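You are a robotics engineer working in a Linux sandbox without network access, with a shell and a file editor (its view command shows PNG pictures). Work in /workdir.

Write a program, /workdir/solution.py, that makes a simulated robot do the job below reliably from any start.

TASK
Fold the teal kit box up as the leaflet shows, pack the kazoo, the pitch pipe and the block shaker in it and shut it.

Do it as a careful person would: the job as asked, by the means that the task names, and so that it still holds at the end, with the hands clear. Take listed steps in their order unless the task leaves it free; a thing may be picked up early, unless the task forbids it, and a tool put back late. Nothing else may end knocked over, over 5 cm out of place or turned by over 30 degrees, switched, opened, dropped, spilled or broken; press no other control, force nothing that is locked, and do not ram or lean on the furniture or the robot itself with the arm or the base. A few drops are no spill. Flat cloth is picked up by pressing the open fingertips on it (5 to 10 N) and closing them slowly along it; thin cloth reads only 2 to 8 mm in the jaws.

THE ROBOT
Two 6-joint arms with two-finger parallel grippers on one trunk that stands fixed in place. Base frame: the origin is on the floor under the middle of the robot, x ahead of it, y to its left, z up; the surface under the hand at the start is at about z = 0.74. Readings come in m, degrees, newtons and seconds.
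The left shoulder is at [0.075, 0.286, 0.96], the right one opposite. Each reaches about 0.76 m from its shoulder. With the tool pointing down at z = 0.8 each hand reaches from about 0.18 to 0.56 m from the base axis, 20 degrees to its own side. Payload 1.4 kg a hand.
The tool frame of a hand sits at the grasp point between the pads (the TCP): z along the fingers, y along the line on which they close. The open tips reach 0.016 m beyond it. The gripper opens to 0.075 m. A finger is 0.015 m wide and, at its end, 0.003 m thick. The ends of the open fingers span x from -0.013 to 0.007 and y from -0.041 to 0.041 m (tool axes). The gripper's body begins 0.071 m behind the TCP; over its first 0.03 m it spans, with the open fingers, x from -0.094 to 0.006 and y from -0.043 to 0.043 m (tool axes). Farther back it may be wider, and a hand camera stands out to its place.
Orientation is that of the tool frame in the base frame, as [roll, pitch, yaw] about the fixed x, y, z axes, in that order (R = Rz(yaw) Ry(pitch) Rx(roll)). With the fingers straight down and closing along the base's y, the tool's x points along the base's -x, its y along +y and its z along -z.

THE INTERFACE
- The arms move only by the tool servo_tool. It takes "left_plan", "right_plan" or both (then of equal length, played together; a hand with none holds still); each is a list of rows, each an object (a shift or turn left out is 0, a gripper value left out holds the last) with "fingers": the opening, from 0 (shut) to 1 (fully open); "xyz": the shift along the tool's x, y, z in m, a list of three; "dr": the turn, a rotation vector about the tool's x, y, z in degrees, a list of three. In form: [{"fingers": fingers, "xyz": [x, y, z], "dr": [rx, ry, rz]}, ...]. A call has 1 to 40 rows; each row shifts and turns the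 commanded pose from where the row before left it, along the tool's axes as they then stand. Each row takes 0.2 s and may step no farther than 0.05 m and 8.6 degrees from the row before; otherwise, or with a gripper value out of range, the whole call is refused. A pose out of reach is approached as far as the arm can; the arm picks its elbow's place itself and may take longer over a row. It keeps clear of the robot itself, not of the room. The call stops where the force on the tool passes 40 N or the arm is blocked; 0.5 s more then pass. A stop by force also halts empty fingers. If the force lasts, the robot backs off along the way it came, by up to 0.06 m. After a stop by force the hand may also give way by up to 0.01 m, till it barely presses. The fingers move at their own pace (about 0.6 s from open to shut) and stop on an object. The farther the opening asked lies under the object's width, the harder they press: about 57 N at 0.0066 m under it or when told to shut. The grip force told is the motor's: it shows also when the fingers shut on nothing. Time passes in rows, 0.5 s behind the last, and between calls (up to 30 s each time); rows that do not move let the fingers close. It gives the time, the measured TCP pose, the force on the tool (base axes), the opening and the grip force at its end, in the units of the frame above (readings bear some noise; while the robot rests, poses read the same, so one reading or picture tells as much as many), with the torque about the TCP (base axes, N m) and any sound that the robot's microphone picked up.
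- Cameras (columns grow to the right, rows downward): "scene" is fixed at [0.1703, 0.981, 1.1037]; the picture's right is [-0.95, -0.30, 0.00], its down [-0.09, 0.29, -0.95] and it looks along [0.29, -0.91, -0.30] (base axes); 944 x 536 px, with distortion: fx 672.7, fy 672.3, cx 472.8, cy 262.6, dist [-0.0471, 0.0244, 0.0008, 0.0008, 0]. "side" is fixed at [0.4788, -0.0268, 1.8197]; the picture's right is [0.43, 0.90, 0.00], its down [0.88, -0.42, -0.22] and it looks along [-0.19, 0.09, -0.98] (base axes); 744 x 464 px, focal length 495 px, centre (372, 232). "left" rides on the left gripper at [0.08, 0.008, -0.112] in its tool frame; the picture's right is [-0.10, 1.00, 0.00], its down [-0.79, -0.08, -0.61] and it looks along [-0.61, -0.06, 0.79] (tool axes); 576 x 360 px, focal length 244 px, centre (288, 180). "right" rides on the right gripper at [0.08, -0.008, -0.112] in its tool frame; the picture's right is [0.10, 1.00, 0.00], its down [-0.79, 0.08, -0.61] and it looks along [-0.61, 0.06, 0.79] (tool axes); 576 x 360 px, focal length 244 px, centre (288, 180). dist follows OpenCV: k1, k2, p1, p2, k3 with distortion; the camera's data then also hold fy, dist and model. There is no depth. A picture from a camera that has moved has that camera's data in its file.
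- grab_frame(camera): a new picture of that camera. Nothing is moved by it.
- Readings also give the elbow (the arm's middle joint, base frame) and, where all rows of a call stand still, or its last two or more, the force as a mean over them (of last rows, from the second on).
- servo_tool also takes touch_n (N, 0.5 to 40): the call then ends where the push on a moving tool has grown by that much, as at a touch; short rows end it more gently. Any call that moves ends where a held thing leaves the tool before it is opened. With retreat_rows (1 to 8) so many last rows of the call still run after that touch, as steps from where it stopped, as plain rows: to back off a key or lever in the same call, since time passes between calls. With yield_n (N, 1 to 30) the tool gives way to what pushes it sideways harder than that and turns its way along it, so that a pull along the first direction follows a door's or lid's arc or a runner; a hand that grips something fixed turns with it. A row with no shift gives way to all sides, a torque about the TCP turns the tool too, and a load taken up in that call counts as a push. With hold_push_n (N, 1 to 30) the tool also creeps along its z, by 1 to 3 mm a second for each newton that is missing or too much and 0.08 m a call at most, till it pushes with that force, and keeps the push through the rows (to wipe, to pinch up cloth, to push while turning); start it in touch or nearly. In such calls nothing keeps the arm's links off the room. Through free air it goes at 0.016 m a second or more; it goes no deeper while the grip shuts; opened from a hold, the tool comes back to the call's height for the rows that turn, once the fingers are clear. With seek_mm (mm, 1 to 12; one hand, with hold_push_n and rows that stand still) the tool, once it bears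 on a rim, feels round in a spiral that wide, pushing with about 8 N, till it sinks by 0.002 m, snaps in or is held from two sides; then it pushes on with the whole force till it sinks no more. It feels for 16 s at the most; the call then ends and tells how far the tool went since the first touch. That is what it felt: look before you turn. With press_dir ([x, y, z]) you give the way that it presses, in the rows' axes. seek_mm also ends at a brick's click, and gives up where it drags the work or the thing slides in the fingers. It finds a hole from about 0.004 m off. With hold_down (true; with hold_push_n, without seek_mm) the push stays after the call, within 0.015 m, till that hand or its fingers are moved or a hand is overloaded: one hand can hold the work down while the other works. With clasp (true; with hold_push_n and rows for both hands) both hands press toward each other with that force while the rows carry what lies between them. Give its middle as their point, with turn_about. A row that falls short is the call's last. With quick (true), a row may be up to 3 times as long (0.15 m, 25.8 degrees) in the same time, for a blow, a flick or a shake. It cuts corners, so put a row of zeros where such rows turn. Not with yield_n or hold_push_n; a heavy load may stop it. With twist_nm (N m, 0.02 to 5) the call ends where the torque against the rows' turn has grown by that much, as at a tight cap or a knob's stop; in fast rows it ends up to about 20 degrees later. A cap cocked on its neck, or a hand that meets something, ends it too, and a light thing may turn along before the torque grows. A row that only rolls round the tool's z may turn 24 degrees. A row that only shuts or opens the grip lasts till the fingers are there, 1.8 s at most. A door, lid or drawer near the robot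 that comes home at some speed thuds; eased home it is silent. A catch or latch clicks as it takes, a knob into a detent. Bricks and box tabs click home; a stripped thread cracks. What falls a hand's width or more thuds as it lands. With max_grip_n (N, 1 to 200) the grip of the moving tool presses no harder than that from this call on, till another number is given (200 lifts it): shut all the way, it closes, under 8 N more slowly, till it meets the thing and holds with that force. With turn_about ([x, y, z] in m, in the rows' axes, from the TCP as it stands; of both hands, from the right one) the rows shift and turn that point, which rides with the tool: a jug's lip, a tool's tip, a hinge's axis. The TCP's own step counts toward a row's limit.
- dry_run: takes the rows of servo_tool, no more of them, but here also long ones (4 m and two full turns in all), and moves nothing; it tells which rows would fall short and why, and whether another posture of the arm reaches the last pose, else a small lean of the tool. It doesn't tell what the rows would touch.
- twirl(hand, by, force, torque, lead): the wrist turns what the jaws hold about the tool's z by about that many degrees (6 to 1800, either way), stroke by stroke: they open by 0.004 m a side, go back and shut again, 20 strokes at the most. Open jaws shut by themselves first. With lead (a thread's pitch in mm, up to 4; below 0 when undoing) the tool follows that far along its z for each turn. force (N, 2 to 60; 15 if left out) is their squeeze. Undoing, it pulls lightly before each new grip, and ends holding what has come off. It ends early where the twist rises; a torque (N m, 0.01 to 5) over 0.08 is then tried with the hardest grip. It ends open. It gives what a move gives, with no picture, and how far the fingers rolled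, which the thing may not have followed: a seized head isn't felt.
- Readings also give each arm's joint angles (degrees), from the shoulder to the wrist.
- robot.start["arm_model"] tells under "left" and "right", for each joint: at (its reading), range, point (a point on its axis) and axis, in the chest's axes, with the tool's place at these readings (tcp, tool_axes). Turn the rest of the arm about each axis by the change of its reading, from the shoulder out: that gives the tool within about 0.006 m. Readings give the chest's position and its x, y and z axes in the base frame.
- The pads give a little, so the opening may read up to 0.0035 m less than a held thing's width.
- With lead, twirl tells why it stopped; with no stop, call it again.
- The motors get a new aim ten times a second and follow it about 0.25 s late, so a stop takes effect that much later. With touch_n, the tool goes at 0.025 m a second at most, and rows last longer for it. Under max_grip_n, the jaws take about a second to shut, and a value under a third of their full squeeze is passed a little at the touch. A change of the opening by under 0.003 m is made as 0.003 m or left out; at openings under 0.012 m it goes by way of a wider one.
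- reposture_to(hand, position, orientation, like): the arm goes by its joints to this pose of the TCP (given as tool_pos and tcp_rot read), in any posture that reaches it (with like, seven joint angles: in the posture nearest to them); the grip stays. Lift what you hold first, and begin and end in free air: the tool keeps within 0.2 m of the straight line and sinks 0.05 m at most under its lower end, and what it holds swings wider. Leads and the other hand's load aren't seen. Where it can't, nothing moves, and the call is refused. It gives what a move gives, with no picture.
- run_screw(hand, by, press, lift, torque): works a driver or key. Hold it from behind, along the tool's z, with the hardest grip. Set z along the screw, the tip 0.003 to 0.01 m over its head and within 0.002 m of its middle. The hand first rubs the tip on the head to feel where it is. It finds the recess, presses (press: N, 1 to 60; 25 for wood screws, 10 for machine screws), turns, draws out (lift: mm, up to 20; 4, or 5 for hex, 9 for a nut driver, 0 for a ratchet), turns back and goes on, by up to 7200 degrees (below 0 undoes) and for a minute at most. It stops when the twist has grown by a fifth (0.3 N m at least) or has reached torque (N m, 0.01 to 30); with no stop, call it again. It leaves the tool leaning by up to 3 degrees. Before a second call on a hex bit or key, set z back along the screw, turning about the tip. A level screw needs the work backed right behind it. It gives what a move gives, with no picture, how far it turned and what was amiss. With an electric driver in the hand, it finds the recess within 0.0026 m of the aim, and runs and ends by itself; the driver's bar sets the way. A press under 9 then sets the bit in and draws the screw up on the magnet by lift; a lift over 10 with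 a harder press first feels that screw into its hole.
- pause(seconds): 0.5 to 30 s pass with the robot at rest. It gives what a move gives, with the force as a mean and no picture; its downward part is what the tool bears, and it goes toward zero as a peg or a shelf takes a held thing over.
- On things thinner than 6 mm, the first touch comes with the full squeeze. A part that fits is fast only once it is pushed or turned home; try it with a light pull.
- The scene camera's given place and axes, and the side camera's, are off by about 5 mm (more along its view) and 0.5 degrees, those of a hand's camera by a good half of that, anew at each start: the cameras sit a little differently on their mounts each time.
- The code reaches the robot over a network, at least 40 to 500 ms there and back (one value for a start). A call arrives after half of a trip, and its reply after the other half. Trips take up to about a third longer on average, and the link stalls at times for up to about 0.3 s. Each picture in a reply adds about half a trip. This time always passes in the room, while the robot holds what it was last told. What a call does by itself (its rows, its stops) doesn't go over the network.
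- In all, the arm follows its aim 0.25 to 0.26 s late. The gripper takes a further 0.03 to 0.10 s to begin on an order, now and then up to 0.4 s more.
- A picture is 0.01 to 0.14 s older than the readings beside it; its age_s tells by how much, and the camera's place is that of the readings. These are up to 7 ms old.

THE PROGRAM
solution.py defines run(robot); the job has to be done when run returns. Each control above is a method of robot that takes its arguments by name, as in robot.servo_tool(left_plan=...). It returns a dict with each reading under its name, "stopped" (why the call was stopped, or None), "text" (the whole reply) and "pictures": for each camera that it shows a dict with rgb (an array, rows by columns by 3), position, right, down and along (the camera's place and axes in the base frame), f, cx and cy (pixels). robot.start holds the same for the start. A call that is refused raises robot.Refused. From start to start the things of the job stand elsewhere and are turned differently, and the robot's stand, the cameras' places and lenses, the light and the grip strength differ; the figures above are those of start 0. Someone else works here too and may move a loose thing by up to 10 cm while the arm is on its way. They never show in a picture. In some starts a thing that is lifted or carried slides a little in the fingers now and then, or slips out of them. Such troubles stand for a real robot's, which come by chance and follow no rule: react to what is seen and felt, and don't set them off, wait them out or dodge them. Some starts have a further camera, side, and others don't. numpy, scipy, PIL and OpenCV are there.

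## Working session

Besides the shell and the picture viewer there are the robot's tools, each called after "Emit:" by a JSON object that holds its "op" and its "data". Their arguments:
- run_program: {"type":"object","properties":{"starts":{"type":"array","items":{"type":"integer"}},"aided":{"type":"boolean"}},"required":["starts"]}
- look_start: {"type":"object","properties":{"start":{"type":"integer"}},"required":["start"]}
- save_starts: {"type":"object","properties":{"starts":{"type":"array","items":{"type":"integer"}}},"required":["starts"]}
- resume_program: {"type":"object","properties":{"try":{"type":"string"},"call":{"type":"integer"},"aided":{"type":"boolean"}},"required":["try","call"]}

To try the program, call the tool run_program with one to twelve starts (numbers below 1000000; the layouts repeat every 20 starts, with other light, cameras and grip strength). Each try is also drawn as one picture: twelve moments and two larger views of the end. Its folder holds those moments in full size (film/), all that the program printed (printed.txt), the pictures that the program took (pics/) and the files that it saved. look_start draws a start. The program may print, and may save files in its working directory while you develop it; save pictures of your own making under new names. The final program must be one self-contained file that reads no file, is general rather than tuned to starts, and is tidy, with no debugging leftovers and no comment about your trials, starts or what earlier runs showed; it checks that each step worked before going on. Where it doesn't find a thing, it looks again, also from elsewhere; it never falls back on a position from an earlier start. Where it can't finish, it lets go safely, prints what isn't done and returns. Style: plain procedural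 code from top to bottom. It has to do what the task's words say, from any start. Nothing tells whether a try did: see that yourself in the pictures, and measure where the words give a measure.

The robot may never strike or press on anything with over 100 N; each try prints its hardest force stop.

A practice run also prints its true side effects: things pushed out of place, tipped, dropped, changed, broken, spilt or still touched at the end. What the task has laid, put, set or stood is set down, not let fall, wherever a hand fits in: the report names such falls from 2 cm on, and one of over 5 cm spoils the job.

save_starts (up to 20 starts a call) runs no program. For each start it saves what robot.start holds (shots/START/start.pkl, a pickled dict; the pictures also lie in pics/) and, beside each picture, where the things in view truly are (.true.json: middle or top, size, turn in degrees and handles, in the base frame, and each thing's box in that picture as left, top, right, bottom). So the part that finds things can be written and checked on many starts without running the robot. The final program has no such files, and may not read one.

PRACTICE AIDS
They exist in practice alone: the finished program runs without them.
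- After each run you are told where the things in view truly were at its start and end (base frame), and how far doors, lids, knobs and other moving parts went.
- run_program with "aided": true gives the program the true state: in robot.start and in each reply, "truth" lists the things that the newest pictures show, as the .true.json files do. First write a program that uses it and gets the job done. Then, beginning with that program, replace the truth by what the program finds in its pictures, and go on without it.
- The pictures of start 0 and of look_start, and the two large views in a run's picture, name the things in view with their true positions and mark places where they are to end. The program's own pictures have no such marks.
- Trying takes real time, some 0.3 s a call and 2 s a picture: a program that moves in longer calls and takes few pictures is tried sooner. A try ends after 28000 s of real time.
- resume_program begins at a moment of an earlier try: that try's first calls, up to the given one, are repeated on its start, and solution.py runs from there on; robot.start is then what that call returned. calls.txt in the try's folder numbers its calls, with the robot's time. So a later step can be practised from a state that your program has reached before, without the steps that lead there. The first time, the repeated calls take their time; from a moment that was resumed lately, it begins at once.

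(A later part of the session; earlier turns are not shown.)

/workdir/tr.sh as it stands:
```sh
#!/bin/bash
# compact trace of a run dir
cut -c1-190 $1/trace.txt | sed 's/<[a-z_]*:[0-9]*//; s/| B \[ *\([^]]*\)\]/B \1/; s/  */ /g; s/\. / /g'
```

```bash
cd /workdir; for d in $(ls runs | tail -2); do echo "## $d"; cat runs/$d/log.txt | cut -c1-140; ./tr.sh runs/$d | tail -n +9; done
```

```text
## 067_start6
   TEXT stopped in row 4 (right hand): the held thing left the tool; the commanded pose is now the measured one
   TEXT stopped in row 4 (right hand): the held thing left the tool; the commanded pose is now the measured one
   TEXT stopped in row 7 (right hand): the held thing left the tool; the commanded pose is now the measured one
[287 818s real 93] rolled | nS80 nBE84 nFE83 FW52 WT44 IW64 fS90 fBE70 fFE87 | box [408. 123. -15.] | l [79.9 35.7 10.8] g2.2 | r [-18.  -84
276 794s roll_inner_wall:1084 | nS90 nFE99 FW76 WT93 IW15 fFE91 B 409 125 -15 | r[-14.6 -73 26.1] g51.5/1 F[-1 -1 7.] 
277 796s roll_inner_wall:1089 | nS89 nFE89 FW79 WT70 IW52 fFE89 B 409 125 -15 | r[-14.6 -72.7 24.2] g42.6/1 F[ 0 -0 2.] stopped in row 4 (right hand): the held thing left the tool
278 798s roll_inner_wall:1089 | WT60 IW68 B 409 124 -15 | r[-13.2 -74.1 19.4] g41.7/5 F[ 1 -1 6.] 
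279 800s roll_inner_wall:1089 | FW86 WT72 IW76 B 409 123 -15 | r[-13.2 -75.8 9.2] g33.3/1 F[ 0 -0 0.] stopped in row 4 (right hand): the held thing left the tool; the commanded p
280 802s roll_inner_wall:1089 | IW77 B 408 122 -15 | r[-13.3 -78.6 11.9] g30.5/1 F[-1 -1 1.] 
281 804s roll_inner_wall:1089 | nFE90 FW88 WT79 IW85 B 408 122 -15 | r[-15.3 -81.8 7 ] g20.7/1 F[-3 -2 1.] 
282 807s roll_inner_wall:1089 | nS88 FW90 WT70 IW107 B 408 123 -15 | r[-15.3 -86 8.4] g11.8/1 F[ 0 -0 -0.] stopped in row 7 (right hand): the held thing left the tool; the comma
283 808s roll_inner_wall:1089 | B 408 123 -15 | r[-15.6 -85.7 9.5] g11.8/1 F[-0 0 -2.] 
284 809s close_on:289 | FW90 WT69 IW111 fFE90 B 408 123 -15 | r[-15.6 -86 9.5] g8.7/31 F[ 1 -0 0.] 
285 810s close_on:289 | B 408 123 -15 | r[-15.6 -86 9.5] g8.7/31 F[ 1 0 -0.] 
286 816s roll_inner_wall:1094 | B 408 123 -15 
287 818s lift:341 | nS80 nFE83 FW52 WT44 IW64 fFE87 B 408 123 -15 | r[-18 -84.1 96.6] g49.8/0 F[-3 -3 -2.] 
## 068_start13
   TEXT stopped in row 4 (right hand): the held thing left the tool; the commanded pose is now the measured one
   TEXT stopped in row 6 (right hand): the held thing left the tool; the commanded pose is now the measured one
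   TEXT stopped in row 7 (right hand): the held thing left the tool; the commanded pose is now the measured one
   TEXT stopped in row 6 (right hand): the held thing left the tool; the commanded pose is now the measured one
[254 789s real 82] rolled | nS80 FW52 nFE83 WT32 IW67 fS90 nBE87 fFE88 fBE73 | box [403. 139. -14.] | l [80.8 38.7 12.1] g2.2 | r [-15.  -82
242 762s roll_inner_wall:1084 | nS79 FW91 nFE101 WT18 IW77 fFE90 B 403 138 -14 | r[-15.7 -70.5 31.7] g51.5/2 F[-0 -1 6.] 
243 764s roll_inner_wall:1089 | nS82 nFE92 WT22 IW97 B 403 139 -14 | r[-16.4 -70 25.7] g41.3/2 F[-1 -0 1.] stopped in row 4 (right hand): the held thing left the tool; the comma
244 766s roll_inner_wall:1089 | IW101 B 403 139 -14 | r[-16.3 -72.5 21.4] g41.3/1 F[-2 -2 8.] 
245 768s roll_inner_wall:1089 | nS84 WT26 IW109 B 403 139 -14 | r[-16.9 -72.4 21.7] g32.0/4 F[ 0 -0 1.] stopped in row 6 (right hand): the held thing left the tool; the commanded 
246 770s roll_inner_wall:1089 | nFE91 IW112 B 403 139 -14 | r[-16.8 -73.5 19 ] g31.7/1 F[-1 -4 6.] 
247 773s roll_inner_wall:1089 | nS87 nFE90 WT37 IW120 B 403 139 -14 | r[-16.9 -77.4 17.6] g20.8/3 F[ 1 -1 2.] stopped in row 7 (right hand): the held thing left the tool; the comm
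248 774s roll_inner_wall:1089 | WT36 IW121 B 403 139 -14 | r[-16.3 -78.1 16.4] g20.5/2 F[-1 -1 4.] 
249 777s roll_inner_wall:1089 | nS87 WT52 IW122 B 404 139 -14 | r[-16.5 -82.6 14.4] g10.9/8 F[0 2 2.] stopped in row 6 (right hand): the held thing left the tool; the commanded pos
250 778s roll_inner_wall:1089 | WT53 B 404 139 -14 | r[-16.6 -83.2 14.3] g10.9/7 F[-3 -5 1.] 
251 779s close_on:289 | WT56 B 404 139 -14 | r[-16.6 -84.1 14.2] g8.3/31 F[-3 -6 1.] 
252 780s close_on:289 | WT57 B 404 139 -14 | r[-16.6 -84.2 14.2] g8.3/30 F[-3 -5 3.] 
253 786s roll_inner_wall:1094 | IW121 B 404 138 -14 
254 789s lift:341 | nS80 FW52 nFE83 WT32 IW67 fFE88 B 403 139 -14 | r[-15 -82.7 98.5] g50.2/0 F[-2 -4 -1.] 
```

```bash
cd /workdir && ls && wc -l src/*
```

```text
build.sh
cal1.py
cal2.py
cases.py
dev0.py
ed.py
exp.py
exp043.py
exp046.py
exp051.py
exp052.py
exp056.py
exp059.py
exp063.py
hand1.py
kin.py
kin0.py
lag.py
last.sh
lay.py
ll.sh
mont.py
my
off.py
pics
reach.py
rect.py
rmap.py
runs
shots
solution.py
src
start0
tab.py
tab2.py
tab3.py
tips.py
top.py
tr.sh
vis0.py
  364 src/a_core.py
  336 src/b_vis.py
  144 src/c_find.py
  358 src/d_fold.py
  233 src/e_pack.py
   70 src/f_main.py
  125 src/z_dev.py
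 1630 total
```

```bash
cd /workdir && cat src/a_core.py
```

```text
import re
from itertools import product

import cv2
import numpy as np
from scipy.ndimage import map_coordinates
from scipy.spatial.transform import Rotation

HANDS = ('left', 'right')
MM = 0.001
TABLE_Z = 0.74
JOINTS = [0, 1, 3, 4, 5, 6]                               # the six real joints among the seven readings
FRICTION_LAG = np.array([0.25, 0.8, 0.35, 0.25, 0.4, 0.35])  # degrees by which a moving joint trails its aim
STIFFNESS = np.array([70, 68, 70, 16, 10, 10.0])          # N m per radian by which a joint is held off its aim
SAG = np.array([0, 0.05, 0.1, 0.25, 0.03, 0])             # degrees of unread give per N m of weight
TIP = np.array([0, 0, 0.018])                             # fingertip in the tool frame
HAND_CORNERS = [np.array(corner) * MM for corner in product((-94, 100), (-50, 50), (-90, -200))]  # from the fingertips
UP = np.array([0, 0, 1.0])
NO_PUSH = np.zeros(3)
WORK_X, FRONT_Y, LID_Y = 365, 100, 30                     # mm: where the box is slid to fold its front, and then its lid

# What the program knows. est holds, per hand, six joint offsets (degrees) and the camera's
# shift (mm) and turn (degrees) on its mount, and then the box's x, y (mm) and yaw (degrees).
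S = {}
CAL = {'left': slice(0, 12), 'right': slice(12, 24)}
BOX = slice(24, 27)


class Failed(Exception):
    """A step could not be done."""


class Slipped(Failed):
    """A move ended because the fingers lost touch with what was between them."""


# ---------------------------------------------------------------- geometry

def turn(v):
    """Rotation matrix of a rotation vector given in degrees."""
    return cv2.Rodrigues(np.radians(np.asarray(v, float)))[0]


def turn_of(R):
    """Rotation vector, in degrees, of a rotation matrix."""
    return Rotation.from_matrix(R).as_rotvec(degrees=True)


def unit(v):
    v = np.asarray(v, float)
    return v / np.linalg.norm(v)


def aim(yaw, lean=(0, 0)):
    """Tool orientation: fingers down, camera looking towards yaw, then turned about x and y by lean."""
    return turn([lean[0], lean[1], 0]) @ turn([0, 0, yaw]) @ np.diag([-1.0, 1, -1])


def box_frame(est=None):
    """Origin (middle of the box's floor, on the table) and axes of the box; its +y points to the lid."""
    x, y, yaw = (S['est'] if est is None else est)[BOX]
    return np.array([x * MM, y * MM, TABLE_Z]), turn([0, 0, yaw])


def at(xyz, R, fingers=None, push=(0, 0, 0)):
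    """A waypoint from the fingertips' place (mm), orientation, opening (mm) and push (N) in the box's frame."""
    origin, axes = box_frame()
    return origin + axes @ np.asarray(xyz, float) * MM, axes @ R, fingers, axes @ push


# ---------------------------------------------------------------- arms

def load_arm(start, hand):
    model = start['arm_model'][hand]
    chest, axes = np.array(start['chest position']), np.array(start['chest axes']).T
    return {'at': np.array(model['at'])[JOINTS], 'range': np.array(model['range'])[JOINTS],
            'point': np.array(model['point'])[JOINTS] @ axes.T + chest,
            'axis': np.array([axes @ unit(model['axis'][j]) for j in JOINTS]),
            'tcp': axes @ model['tcp'] + chest,
            'R': Rotation.from_matrix(axes @ np.array(model['tool_axes']).T).as_matrix()}


def forward(hand, q):
    """TCP position and orientation, and the joints' points and axes, at the joint angles q."""
    arm = S['arm'][hand]
    R, t, points, axes = np.eye(3), np.zeros(3), [], []
    for point, axis, angle in zip(arm['point'], arm['axis'], q - arm['at']):
        points.append(R @ point + t)
        axes.append(R @ axis)
        Q = turn(axis * angle)
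        t, R = R @ (point - Q @ point) + t, R @ Q
    return R @ arm['tcp'] + t, R @ arm['R'], np.array(points), np.array(axes)


def inverse(hand, p, R, q, limits=None):
    """Joint angles near q for a TCP pose, and by how much (m) they miss it."""
    limits = S['arm'][hand]['range'] + [-2, 2] if limits is None else limits
    q = np.array(q, float)
    for _ in range(40):
        here, axes_here, points, axes = forward(hand, q)
        miss = np.r_[p - here, 0.1 * np.radians(turn_of(R @ axes_here.T))]
        if np.linalg.norm(miss) < 2e-5:
            break
        J = np.r_[np.cross(axes, here - points).T, 0.1 * axes.T]
        step = np.degrees(np.linalg.solve(J.T @ J + 1e-5 * np.eye(6), J.T @ miss))
        q = np.clip(q + step * min(1, 15 / (abs(step).max() + 1e-9)), limits[:, 0], limits[:, 1])
    return q, np.linalg.norm(miss)


def offsets(hand, q, est=None):
    """True joint angles less the read ones: a fixed part and the give under the arm's weight."""
    p, R, points, axes = forward(hand, q)
    weights = [((points[1] + points[2]) / 2, 13, 2), ((points[2] + points[3]) / 2, 10, 3),
               (points[4], 5, 4), (p + R @ [-0.044, 0, -0.12], 10, 6)]
    torque = np.zeros(6)
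    for where, newtons, joints in weights:
        arms = where - points[:joints]
        torque[:joints] += newtons * (arms[:, 0] * axes[:joints, 1] - arms[:, 1] * axes[:joints, 0])
    return (S['est'] if est is None else est)[CAL[hand]][:6] + SAG * torque


def read_pose(hand):
    reply = S['reply']
    return (np.array(reply[hand + '_tool_pos']),
            Rotation.from_euler('xyz', reply[hand + '_tcp_rot'], degrees=True).as_matrix())


def read_joints(hand):
    return inverse(hand, *read_pose(hand), np.array(S['reply'][hand + '_joint angles'])[JOINTS])[0]


def tip_pose(hand):
    """Where the fingertips truly are, in the base frame."""
    q = read_joints(hand)
    p, R = forward(hand, q + offsets(hand, q))[:2]
    return p + R @ TIP, R


def tip_in_box(hand):
    origin, axes = box_frame()
    return (tip_pose(hand)[0] - origin) @ axes / MM


def gap_of(hand):
    return S['reply'][hand + '_finger_gap'] / MM


def joints_for(hand, p, R, q):
    """The joint readings at which the fingertips truly have this pose."""
    shift = offsets(hand, q)
    true, miss = inverse(hand, p - R @ TIP, R, q + shift, S['arm'][hand]['range'] + shift[:, None] + [1.5, -1.5])
    return true - offsets(hand, true), miss


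def take_up(hand):
    """Start counting the hand's commands from where it stands."""
    q = read_joints(hand)
    S['hand'][hand] = {'command': read_pose(hand), 'goal': tip_pose(hand), 'push': NO_PUSH, 'q': q,
                       'lead': np.zeros(6), 'travels': 0}


def resync(hand, gain):
    """In free air, take this share of the joints' error for an error in where the command lies; tell it as joint angles."""
    state = S['hand'][hand]
    aimed = state['q'] + FRICTION_LAG * state['lead'] + gain * (read_joints(hand) - state['q'])
    state['command'] = forward(hand, aimed)[:2]
    return aimed


def begin(robot):
    S.update(robot=robot, reply=robot.start, hand={}, est=np.zeros(27), angles={}, landing={}, clicks=0, items={},
             mounted=[], arm={hand: load_arm(robot.start, hand) for hand in HANDS}, **{'taken from': None})
    spread = [1.0, 1.5, 1.8, 2.2, 2.2, 3.5, 3, 3, 3, 0.3, 0.3, 0.3]
    S['cov'] = np.diag(np.square(spread + spread + [30, 30, 8.0]))
    for hand in HANDS:
        take_up(hand)


def row_to(hand, q, fingers):
    """The row that takes the hand's command to the joint angles q."""
    state = S['hand'][hand]
    p0, R0 = state['command']
    p, R = forward(hand, q)[:2]
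    row = {'xyz': (R0.T @ (p - p0)).tolist(), 'dr': turn_of(R0.T @ R).tolist()}
    if fingers is not None:
        row['fingers'] = float(np.clip(fingers / 75, 0, 1))
    state['command'] = p, R
    return row


def step_to(hand, q, fingers, push):
    """The row to the joint angles q, with each joint aimed ahead by what friction and the push hold it back."""
    state = S['hand'][hand]
    p, R, points, axes = forward(hand, q + offsets(hand, q))
    give = np.degrees(np.cross(axes, p + R @ TIP - points) @ push / STIFFNESS)
    state['lead'] = np.clip(state['lead'] + (q - state['q']) / 0.2, -1, 1)
    state.update(q=q, goal=(p + R @ TIP, R), push=push)
    return row_to(hand, q + FRICTION_LAG * state['lead'] + give, fingers)


def solve(hand, poses):
    """Joint angles and openings along these fingertip poses."""
    q, path = S['hand'][hand]['q'], []
    for p, R, fingers, push in poses:
        q, miss = joints_for(hand, p, R, q)
        if miss > 0.004:
            raise Failed(f'the {hand} hand cannot reach {p.round(3).tolist()}')
        path.append((q, fingers, push))
    return path


def play(paths, grip=None):
    """Send joint paths of equal length, 40 rows to a call."""
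    for first in range(0, len(next(iter(paths.values()))), 40):
        send({hand: [step_to(hand, *row) for row in path[first:first + 40]] for hand, path in paths.items()}, grip)


def travel(hand, *waypoints):
    """Go through free air by the joints."""
    q0, path = S['hand'][hand]['q'], []
    for q, fingers, push in solve(hand, waypoints):
        n = int(np.ceil(max(np.linalg.norm((q - q0) * [1.2, 1.2, 1, 0, 0, 0]) / 3.5, abs(q - q0).sum() / 8, abs(q - q0).max() / 5.5, 0.1)))
        path += [(q0 + (q - q0) * i / n, fingers, push) for i in range(1, n + 1)]
        q0 = q
    play({hand: path})
    S['hand'][hand]['travels'] += 1
    resync(hand, max(0.2, 1 / S['hand'][hand]['travels']))


def move(step=30, angle=6, rest=0, grip=None, **paths):
    """Move one hand or both together through waypoints (position, orientation, opening in mm or None)."""
    legs = max(len(path) for path in paths.values())
    last = {hand: (*S['hand'][hand]['goal'], S['hand'][hand]['push']) for hand in paths}
    poses = {hand: [] for hand in paths}
    for k in range(legs):
        ends = {hand: path[min(k, len(path) - 1)] for hand, path in paths.items()}
        turns = {hand: turn_of(last[hand][1].T @ ends[hand][1]) for hand in paths}
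        n = int(np.ceil(max(max(np.linalg.norm(ends[hand][0] - last[hand][0]) / MM / step,
                                np.linalg.norm(turns[hand]) / angle,
                                np.linalg.norm(ends[hand][3] - last[hand][2]) / 3, 0.1) for hand in paths)))
        for hand, (p, R, fingers, push) in ends.items():
            p0, R0, push0 = last[hand]
            poses[hand] += [(p0 + (p - p0) * s, R0 @ turn(turns[hand] * s), fingers, push0 + (push - push0) * s)
                            for s in np.arange(1, n + 1) / n]
            last[hand] = p, R, push
    play({hand: solve(hand, poses[hand] + poses[hand][-1:] * rest) for hand in paths}, grip)


def listen(reply):
    """Keep a call's readings, and count the clicks that it heard."""
    S['reply'] = reply
    S['clicks'] += sum(line.count('click') for line in reply['text'].splitlines() if 'heard' in line)
    return reply


def send(rows, grip=None):
    limit = {} if grip is None else {'max_grip_n': grip}
    try:
        reply = listen(S['robot'].servo_tool(**{hand + '_plan': plan for hand, plan in rows.items()}, **limit))
        trouble = reply['stopped'] or ('out of reach' in reply['text'] and 'out of reach')
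    except S['robot'].Refused as why:
        trouble = why
    if trouble:
        for hand in rows:
            take_up(hand)
        raise (Slipped if 'left the tool' in str(trouble) else Failed)(f'a move was cut short ({trouble})')


def wait(seconds):
    listen(S['robot'].pause(seconds=seconds))


def settle(hand):
    """In free air, trim the command till the fingertips stand as near their goal as the sticking joints allow."""
    state = S['hand'][hand]
    for _ in range(3):
        if np.linalg.norm(tip_pose(hand)[0] - state['goal'][0]) < 2.5 * MM:
            break
        error, aimed = state['q'] - read_joints(hand), resync(hand, 0.6)
        state['lead'] = np.where(abs(error) > 0.35, np.sign(error), state['lead'])
        change = state['q'] + FRICTION_LAG * state['lead'] - aimed
        send({hand: [row_to(hand, aimed + share * change, None) for share in (0.3, 0.6, 0.85, 1)]})


def close_on(hand, newtons):
    """Shut the fingers with this force, and tell the opening (mm) at which they stop."""
    for _ in range(3):
        before = gap_of(hand)
        send({hand: [{'fingers': 0}]}, newtons)
        if abs(gap_of(hand) - before) < 0.5:
            break
    return gap_of(hand)


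def outward(hand, p):
    """The level direction from the arm's base to a place."""
    return unit([*(p - S['arm'][hand]['point'][0])[:2], 0])


def clears_trunk(hand, p, R):
    """Whether the hand keeps clear of the robot's own body in this pose; near it, the robot is asked."""
    if min((p + R @ corner)[0] for corner in HAND_CORNERS) > 0.24:
        return True
    state = S['hand'][hand]
    command, q = state['command'], joints_for(hand, p - [0.01, 0, 0.004], R, state['q'])[0]
    rows = [row_to(hand, state['q'] + (q - state['q']) * i / 9, 75) for i in range(1, 10)]
    state['command'] = command
    return not re.search(r'short: row [\d, ]*9', S['robot'].dry_run(**{hand + '_plan': rows})['text'])


def reaches(hand, p, R):
    """Whether the arm takes this pose with room to spare, neither stretched nor cramped."""
    wrist = p - 0.2 * R[:, 2] - S['arm'][hand]['point'][0]
    return (np.linalg.norm(wrist[:2]) > 0.22
            and joints_for(hand, p + 0.012 * outward(hand, p), R, S['hand'][hand]['q'])[1] < 0.0005
            and clears_trunk(hand, p, R))


def leant(hand, places, R):
    """The orientation R, leant to or from the arm's base as little as lets it reach all these places."""
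    across = np.cross(outward(hand, np.mean(places, 0)), UP)
    for lean in sorted(range(-44, 70, 4), key=abs):
        if all(reaches(hand, p, turn(across * lean) @ R) for p in places):
            return turn(across * lean) @ R
    raise Failed(f'the {hand} hand cannot reach {places[0].round(3).tolist()}')


def tipped(hand, waypoints):
    """The least turn, about the line on which the fingers close, that brings these waypoints within reach."""
    for degrees in (0, -5, 5, -10, 10, -15, 15, -20, 20, -25, -30):
        if all(reaches(hand, p, R @ turn([0, degrees, 0])) for p, R, *_ in waypoints):
            return turn([0, degrees, 0])
    raise Failed(f'the {hand} hand cannot reach {waypoints[0][0].round(3).tolist()}')


def lift(hand, height=75, fingers=None):
    """Take the push off and go straight up till the fingertips are at least this high."""
    p, R = S['hand'][hand]['goal']
    above = np.r_[p[:2], max(p[2], TABLE_Z + height * MM)]
    opening = [] if fingers is None else [(p, R, fingers, NO_PUSH)] * 2
    move(step=15, grip=200, **{hand: [(p, R, fingers, NO_PUSH), *opening, (above, leant(hand, [above], R), fingers, NO_PUSH)]})


def park(hand):
    """Take a hand up and out to its own side."""
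    side = 1 if hand == 'left' else -1
    p = S['hand'][hand]['goal'][0]
    if p[2] < TABLE_Z + 0.07:
        lift(hand, 90)
    travel(hand, (np.array([0.3, side * 0.42, 0.99]), aim(side * 15), 0, NO_PUSH))


def holds(hand):
    return S['hand'][hand]['push'][2] < -5


def hold_down(hand, xyz, R, newtons=13):
    """Press the shut fingertips on a spot of the box, and leave them there."""
    places = [at(np.add(xyz, (0, 0, z)), R)[0] for z in (75, 10, 0)]
    R = leant(hand, places, at(xyz, R)[1])
    travel(hand, (places[0], R, 0, NO_PUSH))
    move(step=15, **{hand: [(places[1], R, 0, NO_PUSH)]})
    settle(hand)
    move(step=3, **{hand: [(places[2], R, 0, -push * UP) for push in (0, 1.5, 3, 3, 4.5, newtons)]})
```

```bash
cd /workdir && cat src/d_fold.py
```

```text
# ---------------------------------------------------------------- folding

ROLL = 34            # degrees by which the hand rolls about its inner fingertip in a pinch
# Flaps that are raised from the table: the hand, its yaw, the crease that it works at, the middle of the free edge,
# how far inside the crease it pins the card (mm), the angle to bend to, and the angle at which the flap must stay.
FLAPS = {'far side': ('left', -90, 'far side', (126.6, 0), 30, 133, 72),
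         'near side': ('left', -90, 'near side', (-126.6, 0), 30, 133, 72),
         'inner wall': ('left', 0, 'wall top', (-15, -180.8), 30, 135, 68),
         'far wing': ('left', -90, 'far wing', (113.5, 226), 34, 158, 86),
         'near wing': ('left', -90, 'near wing', (-113.5, 226), 34, 158, 86),
         'lid flap': ('left', 0, 'lid flap', (0, 331.2), 30, 115, 52)}
# Ears: the hand that sweeps them round, and its yaw.
EARS = {'near front ear': ('right', -45), 'far front ear': ('right', -60),
        'near back ear': ('left', 50), 'far back ear': ('left', 65)}


def slide_once(goal, spots):
    """Press a fingertip of each hand on its spot of the card, and slide the box towards goal (x, y, yaw)."""
    first = S['est'][BOX].copy()

    def tip(hand, share, height=0):
        origin, axes = box_frame(np.r_[np.zeros(24), first + share * (goal - first)])
        return origin + axes @ [*spots[hand], 1 + height] * MM

    leans = {hand: leant(hand, [tip(hand, share, height) for share in (0, 1) for height in (0, 75)], R)
             for hand, R in (('left', aim(0, (-12, 0))), ('right', aim(20, (25, 0))))}
    for hand in HANDS:
        travel(hand, (tip(hand, 0, 75), leans[hand], 0, NO_PUSH))
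    move(step=20, **{hand: [(tip(hand, 0, 12), leans[hand], 0, NO_PUSH)] for hand in HANDS})
    move(step=3, **{hand: [(tip(hand, 0), leans[hand], 0, -push * UP) for push in (0, 1.5, 3, 3, 6)] for hand in HANDS})
    landed = {hand: (tip_pose(hand)[0] - tip(hand, 0)) * [1, 1, 0] for hand in HANDS}
    ways = {hand: unit(tip(hand, 1) - tip(hand, 0)) for hand in HANDS}
    move(step=5, rest=2, **{hand: [(tip(hand, share) + landed[hand], leans[hand], 0, 3 * ways[hand] - 6 * UP)
                                   for share in np.linspace(0, 1, 5)] for hand in HANDS})
    for _ in range(3):
        lags = {hand: (tip(hand, 1) + landed[hand] + 0.004 * ways[hand] - tip_pose(hand)[0]) * [1, 1, 0] for hand in HANDS}
        if max(lags[hand] @ ways[hand] for hand in HANDS) < 0.0025:
            break
        move(step=2, rest=1, **{hand: [(S['hand'][hand]['goal'][0] + np.clip(lags[hand], -0.008, 0.008), leans[hand], 0,
                                        S['hand'][hand]['push'])] for hand in HANDS})
    ends = {hand: np.r_[tip_pose(hand)[0][:2], tip(hand, 1)[2]] for hand in HANDS}
    move(step=12, **{hand: [(ends[hand] + height * MM * UP, leans[hand], 0, -push * UP)
                            for height, push in ((0, 6), (0, 0), (75, 0))] for hand in HANDS})
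    S['est'][BOX] = first + 0.95 * (goal - first)
    box_may_have_moved(5 + 0.1 * np.linalg.norm((goal - first)[:2]), 3)


def slide_box(goal, left, right):
    """Slide the box till it stands near goal (x, y, yaw), with the hands on the card's middle line at these y."""
    for slack in (1, 1, 1.3, 1.6, 2, 2):
        look_over_box()
        if (abs(goal - S['est'][BOX]) < slack * np.array([7, 18, 3.5])).all():
            return
        x = np.clip(330 - min(goal[0], S['est'][BOX][0]), -20, 45)
        slide_once(np.array(goal, float), {'left': (max(x, 10), left), 'right': (x, right)})
        park('right')
    raise Failed('the box does not slide to where it can be folded')


def pinch(name):
    """One stroke that pins a panel with one fingertip and bends its flap up with the other.

    The outer pad takes the flap's edge and the hand rolls about the inner fingertip. Each stroke leaves the flap
    steeper; once its edge slides up the pad, closing the fingers lays it over. The card sets while it is held.
    """
    hand, yaw, crease, middle, inside, top, _ = FLAPS[name]
    axis = np.array([*PANELS[crease][2], 0.0])
    inward = np.cross(axis, UP)
    depth = (np.array([*PANELS[crease][1], 0]) - [*middle, 0]) @ inward
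    hinge = np.array([*middle, 2.0]) + depth * inward
    edge = on_panel(name, (*middle, 0))
    outside, high = max(0, (hinge - edge) @ inward), edge[2]
    inside = min(inside if high > 6 else 26, 67 - outside)
    wide = min(75, inside + outside + 9 + high / 5)
    cos = np.cos(np.radians(ROLL))
    R = aim(yaw) @ tipped(hand, [at(hinge + (inside - wide / 2) * inward + z * UP, aim(yaw)) for z in (0, 70)])

    def pose(roll, gap, order, push=20, z=0, side=0):
        Q = turn(axis * roll)
        pin = hinge + (inside + S['landing'].get(name, 0)) * inward + (z + 7 * abs(R[2, 0])) * UP
        return at(pin - Q @ inward * gap / 2, Q @ R, order, side * inward - push * UP)

    def go(*poses, **how):
        move(**how, **{hand: poses})

    def pinned():
        closing = box_frame()[1].T @ tip_pose(hand)[1][:, 1]
        return (tip_in_box(hand) - hinge) @ inward + abs(closing @ inward) * gap_of(hand) / 2

    def gap_at(degrees):
        if degrees < 90 + ROLL:
            return (pinned() - 2.5) * cos + depth * np.cos(np.radians(degrees - ROLL))
        slope = np.radians(176 - degrees)
        return ((pinned() - 2.5) * np.sin(slope) - CARD / 2 * np.cos(slope)) / np.sin(slope + np.radians(ROLL))

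    go(pose(-2, wide, wide, 0, high + 20), pose(-2, wide, wide, 0, 7), step=15, grip=200)
    for again in (True, False):
        settle(hand)
        go(*(pose(-2, wide, wide, push, -1) for push in (0, 1.5, 3, 4.5)), pose(-2, wide, wide, 15), step=3)
        miss = inside - pinned()
        if not again or abs(miss) < 3.5:
            break
        lifted = [pose(-2, wide, wide, 0), pose(-2, wide, wide, 0, 7)]
        S['landing'][name] = np.clip(S['landing'].get(name, 0) + 0.7 * miss, -7, 7)
        go(*lifted, pose(-2, wide, wide, 0, 7), step=3)
    steep = inside * cos + 0.5 * depth
    go(pose(-2, max(steep, inside + outside), steep, 16), step=2.5, grip=15 if high < 6 else 8, rest=4)
    rolls = np.r_[np.arange(-1.2, 4, 0.8), np.arange(4, ROLL + 0.1, 1.5)] if high < 12 else np.arange(1, ROLL + 0.1, 3)
    gaps = inside * np.cos(np.radians(rolls)) + np.sqrt(np.maximum(0, depth ** 2 - (high + inside * np.sin(np.radians(rolls))) ** 2))
    poses = [pose(roll, max(steep, gap), steep, side=2) for roll, gap in zip(rolls, gaps)]
    firm = 11 if high < 6 else 0
    if firm:
        go(*poses[:firm])
    go(*poses[firm:], grip=8, rest=3)
    if gap_of(hand) < steep + 2 and high > 10:
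        upright = gap_at(min(top, 115))
        go(pose(ROLL, upright, upright, side=2), step=1, rest=4)
        if gap_of(hand) < upright + 3 and top > 115 and pinned() > inside - 7:
            go(pose(ROLL, gap_at(top), None, side=2), step=2)
            send({hand: [{'fingers': gap_at(top) / 75}] + [{}] * 6}, 13)
        wait(6)
    wait(7)
    go(*(pose(ROLL, gap, gap, 12) for gap in np.linspace(gap_of(hand), wide, 6)[1:]),
       pose(ROLL, wide, wide, 0), pose(ROLL, wide, wide, 0, 15), pose(0, wide, wide, 0, 70), step=8, grip=200)
    box_may_have_moved(*((4, 1) if holds('right') else (12, 3)))


def raise_flap(name):
    """Pinch a flap till it stays upright by itself."""
    hand, yaw, crease, (x, y), _, _, enough = FLAPS[name]
    view = (0.6 * x, y) if yaw else (x, y - 55 * np.sign(y))
    for _ in range(10):
        look(hand, at((*view, 80), aim(yaw)), crease)
        if angle(crease) >= enough:
            return
        pinch(name)
    raise Failed(f'the {name} does not stay up')


def stands(name):
    return angle(FLAPS[name][2]) >= FLAPS[name][-1]


def sweep_ear(name, past):
    """Sweep an ear round with the shut fingers, well past its place, and keep it there till it sets."""
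    hand, yaw = EARS[name]
    across, along = np.sign(np.mean(PANELS[name][3], 0))
    radius = np.ptp(np.array(PANELS[name][3])[:, 1]) - 19

    def spot(degrees, clear=0, above=0):
        point = (across * (81.5 + 18), PANELS[name][1][1] + along * radius, -8 - clear)
        return at(on_panel(name, point, {**S['angles'], name: degrees}) + above * UP, aim(yaw))[0]

    start = min(angle(name), 75)
    R = leant(hand, [spot(start, 22, 50), spot(90), spot(140)], at((0, 0, 0), aim(yaw))[1])
    travel(hand, (spot(start, 22, 50), R, 0, NO_PUSH))
    move(step=10, **{hand: [(spot(start, 22), R, 0, NO_PUSH)]})
    move(step=6, **{hand: [(spot(degrees), R, 0, NO_PUSH) for degrees in np.linspace(start, past, 15)]})
    wait(12)
    move(step=10, **{hand: [(p, R, 0, NO_PUSH) for p in [*map(spot, (140, 125, 110, 95, 80)), spot(72, 5)]]})
    lift(hand)


def look_at_ears(names):
    """Measure a pair of ears from the middle line of the box."""
    if EARS[names[0]][0] == 'left':
        look('left', at((0, 100, 110), aim(-80, (-10, 0))), *names)
    else:
        look('right', at((0, -100, 110), aim(85, (15, 0))), *names)


def fold_ears(names, enough):
    """Sweep these ears till each stays in by itself; the other hand has to hold the box."""
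    for past in (156, 162, 168):
        for name in names:
            if angle(name) < enough:
                sweep_ear(name, past)
                S['angles'][name] = 80
        look_at_ears(names)
        if min(angle(name) for name in names) >= enough:
            break
    if min(angle(name) for name in names) < enough - 12:
        raise Failed('an ear does not stay in')


def leant_away(hand):
    """An orientation for looking at the box that keeps clear of the other hand."""
    return aim(0, (-10 if hand == 'left' else 15, 0))


def pull_front_wall():
    """Take the inner wall by its faces, pull the front wall upright by it, and keep it so till the crease sets."""
    def pose(wall, bent, gap=0, depth=30, push=(0, 0)):
        folded = {'front wall': wall, 'wall top': 0.85 * bent, 'inner wall': 0.15 * bent}
        return at(on_panel('inner wall', (-15, -180.8 + depth, 0), folded), aim(0, (90 - wall - bent, 0)), gap, (0, *push))

    wall, bent = angle('front wall'), angle('wall top', 'inner wall')
    travel('right', pose(wall, bent, 45, -25))
    move(step=10, right=[pose(wall, bent, 45)])
    settle('right')
    if not 0.7 < close_on('right', 30) < 8:
        raise Failed('the fingers missed the inner wall')
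    move(step=5, right=[pose(wall + (90 - wall) * s, bent * (1 - s), push=(5 * s, 3 - 2 * s)) for s in np.linspace(0.125, 1, 8)])
    wait(8)
    move(step=8, right=[pose(70, 20), pose(52, 38), pose(52, 38, 45), pose(52, 38, 45), pose(52, 38, 45, -20)])


def hold_side():
    """Take the far side by its faces with the left hand, which sets it upright, and press the box down by it."""
    def pose(gap, z=12):
        return at((77.5 + max(gap, 8) / 2, 38, z), R, gap)

    R = aim(-90, (-34, 0))
    R = R @ tipped('left', [pose(36, z) for z in (12, 80)])
    travel('left', pose(36, 80))
    move(step=15, grip=200, left=[pose(36, 48)])
    settle('left')
    move(step=8, left=[pose(gap) for gap in (36, 30, 24, 18, 13, 8)])
    if not 0.7 < close_on('left', 35) < 6:
        raise Failed("the fingers missed the box's side")
    move(left=[at((81.5, 38, 12), R, None, (0, 0, -10))])


def roll_inner_wall():
    """Push the inner wall over the ears with one fingertip, and squeeze it against the front wall.

    The two walls form a wedge between the fingertips, and the hand leans by half its angle so that they don't slip off.
    """
    def by_inner(y, z, lean, gap=50, push=0):
        R = aim(0, (lean, 0))
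        return at(np.array([-15, y, z]) - R[:, 1] * gap / 2, R, gap, (0, 0, -push))

    def by_outer(lean, gap, push=0, z=13):
        R = aim(0, (lean, 0))
        return at(np.array([-15, -88, z]) + R[:, 1] * gap / 2, R, gap, (0, 0, -push))

    move(step=12, grip=200, right=[by_inner(-145, 112, 15), by_inner(-140, 72, 15)])
    move(step=5, angle=3, rest=1, right=[by_inner(-115, 73, 18), by_inner(-90, 81, 25), by_inner(-70, 77, 32, 54),
                                         by_inner(-58, 66, 38, 56, 2), by_inner(-54, 53, 40, 54, 4), by_inner(-53, 47, 40, 52, 6)])
    for wedge in ((34, 42, 6), (24, 32, 4), (12, 21, 2), (0, 12, 1)):
        for _ in range(3):
            try:
                move(step=2, angle=2, grip=25, rest=1, right=[by_outer(*wedge)])
                break
            except Slipped:
                pass
    close_on('right', 30)
    wait(5)
    if gap_of('right') > 14:
        raise Failed('the inner wall does not fold flat against the ears')
    lift('right', 100, 50)


def raise_sides():
    """Slide the blank to where both hands work well, and bend its sides up."""
    for name, x in (('far side', min(WORK_X, S['room'] - 152)), ('near side', min(WORK_X, S['room'] - 128))):
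        if not stands(name):
            slide_box((x, FRONT_Y, 0), 115, -115)
            hold_down('right', (0, -140, 2), aim(0, (30, 0)))
            raise_flap(name)
            park('right')


def fold_front_ears():
    look_over_box()
    hold_down('left', (0, 120, 2), aim(-10, (-15, 0)))
    fold_ears(['near front ear', 'far front ear'], 74)
    park('left')


def fold_back_ears():
    look('right', at((0, -110, 110), leant_away('right')))
    hold_down('right', (0, -120, 2), aim(0, (20, 0)))
    fold_ears(['near back ear', 'far back ear'], 66)
    park('right')


def raise_front_wall():
    """Bend the inner wall up as a handle, and pull the front wall up by it."""
    if angle('front wall') < 35:
        raise_flap('inner wall')
        hold_side()
        look('right', at((-15, -160, 100), leant_away('right')), 'wall top', 'inner wall')
        pull_front_wall()
        S['angles'].update({'front wall': 45, 'wall top': 25, 'inner wall': 20})


def lock_front_wall():
    """Roll the inner wall over the ears, and press till both tabs click into their slots."""
    if not holds('left'):
        hold_side()
    roll_inner_wall()
    lift('left', 80, 30)
    park('left')
    for x in (-5, -45, 45):
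        hold_down('right', (x, -81, 46), aim(80), 15)
        wait(0.5)
        lift('right', 90)
        if S['clicks'] >= 2:
            S['angles'].update({'front wall': 89.5, 'wall top': 81.5, 'inner wall': 97.5, 'near side': 89, 'far side': 89,
                                'near front ear': 90, 'far front ear': 90})
            park('right')
            return
    raise Failed("the inner wall's tabs do not click into their slots")


def raise_wings_and_flap():
    """Slide the box to where its lid is in good reach, and bend the lid's wings and flap up."""
    for name, margin in (('far wing', 140), ('near wing', 100), ('lid flap', 100)):
        if not stands(name):
            slide_box((min(WORK_X + 10, S['room'] - margin), LID_Y, 0), 180, -20)
            hold_down('right', (0, -20, 3), aim(0, (30, 0)))
            raise_flap(name)
            park('right')


def hold_front_wall():
    hold_down('right', (0, -81, 47), aim(0, (40, 0)))


def square_back_ears():
    """With the sides locked upright, bend the back ears in till they let the back wall come up."""
    names = ['near back ear', 'far back ear']
    look_at_ears(names)
    if min(angle(name) for name in names) < 86:
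        hold_front_wall()
        fold_ears(names, 86)


def raise_back_wall():
    """Take the lid by its flap and swing it upright, drawn straight with the back wall so that only their crease bends."""
    def pose(wall, gap=0, depth=9, pull=0, flap=None):
        flap = bent - wall / 2 if flap is None else flap
        way = np.array([0, np.cos(np.radians(wall)), np.sin(np.radians(wall))])
        return at(on_panel('lid flap', (0, 295.2 + depth, 0), {'back wall': wall, 'lid flap': flap}) + pull * way,
                  turn([wall + flap - 90, 0, 0]) @ aim(0, (0, -min(35, 15 + wall / 3))), gap, pull * way)

    for _ in range(3):
        look('left', at((0, 250, 150), aim(0)), 'back wall', 'lid flap')
        start, bent = max(0, angle('back wall')), max(angle('lid flap'), 60)
        if start > 28:
            lift('right', 90)
            return
        lift('right', 75)
        hold_down('right', (0, -20, 3), aim(0, (30, 0)), 14)
        travel('left', pose(start, 50, 60))
        move(step=10, left=[pose(start, 50)])
        settle('left')
        if close_on('left', 25) < 0.7:
            raise Failed("the fingers missed the lid's flap")
        move(step=6, angle=3, left=[pose(wall, pull=min(1.5, wall / 10)) for wall in np.linspace(start + 5, 90, 10)])
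        wait(12)
        move(step=8, left=[pose(wall, pull=1) for wall in (80, 70, 60, 50)] + [pose(45, flap=50)]
             + [pose(45, 45, flap=50)] * 3 + [pose(45, 45, 60, flap=50)])
        S['angles']['back wall'] = 40
    raise Failed('the back wall does not stay up')
```

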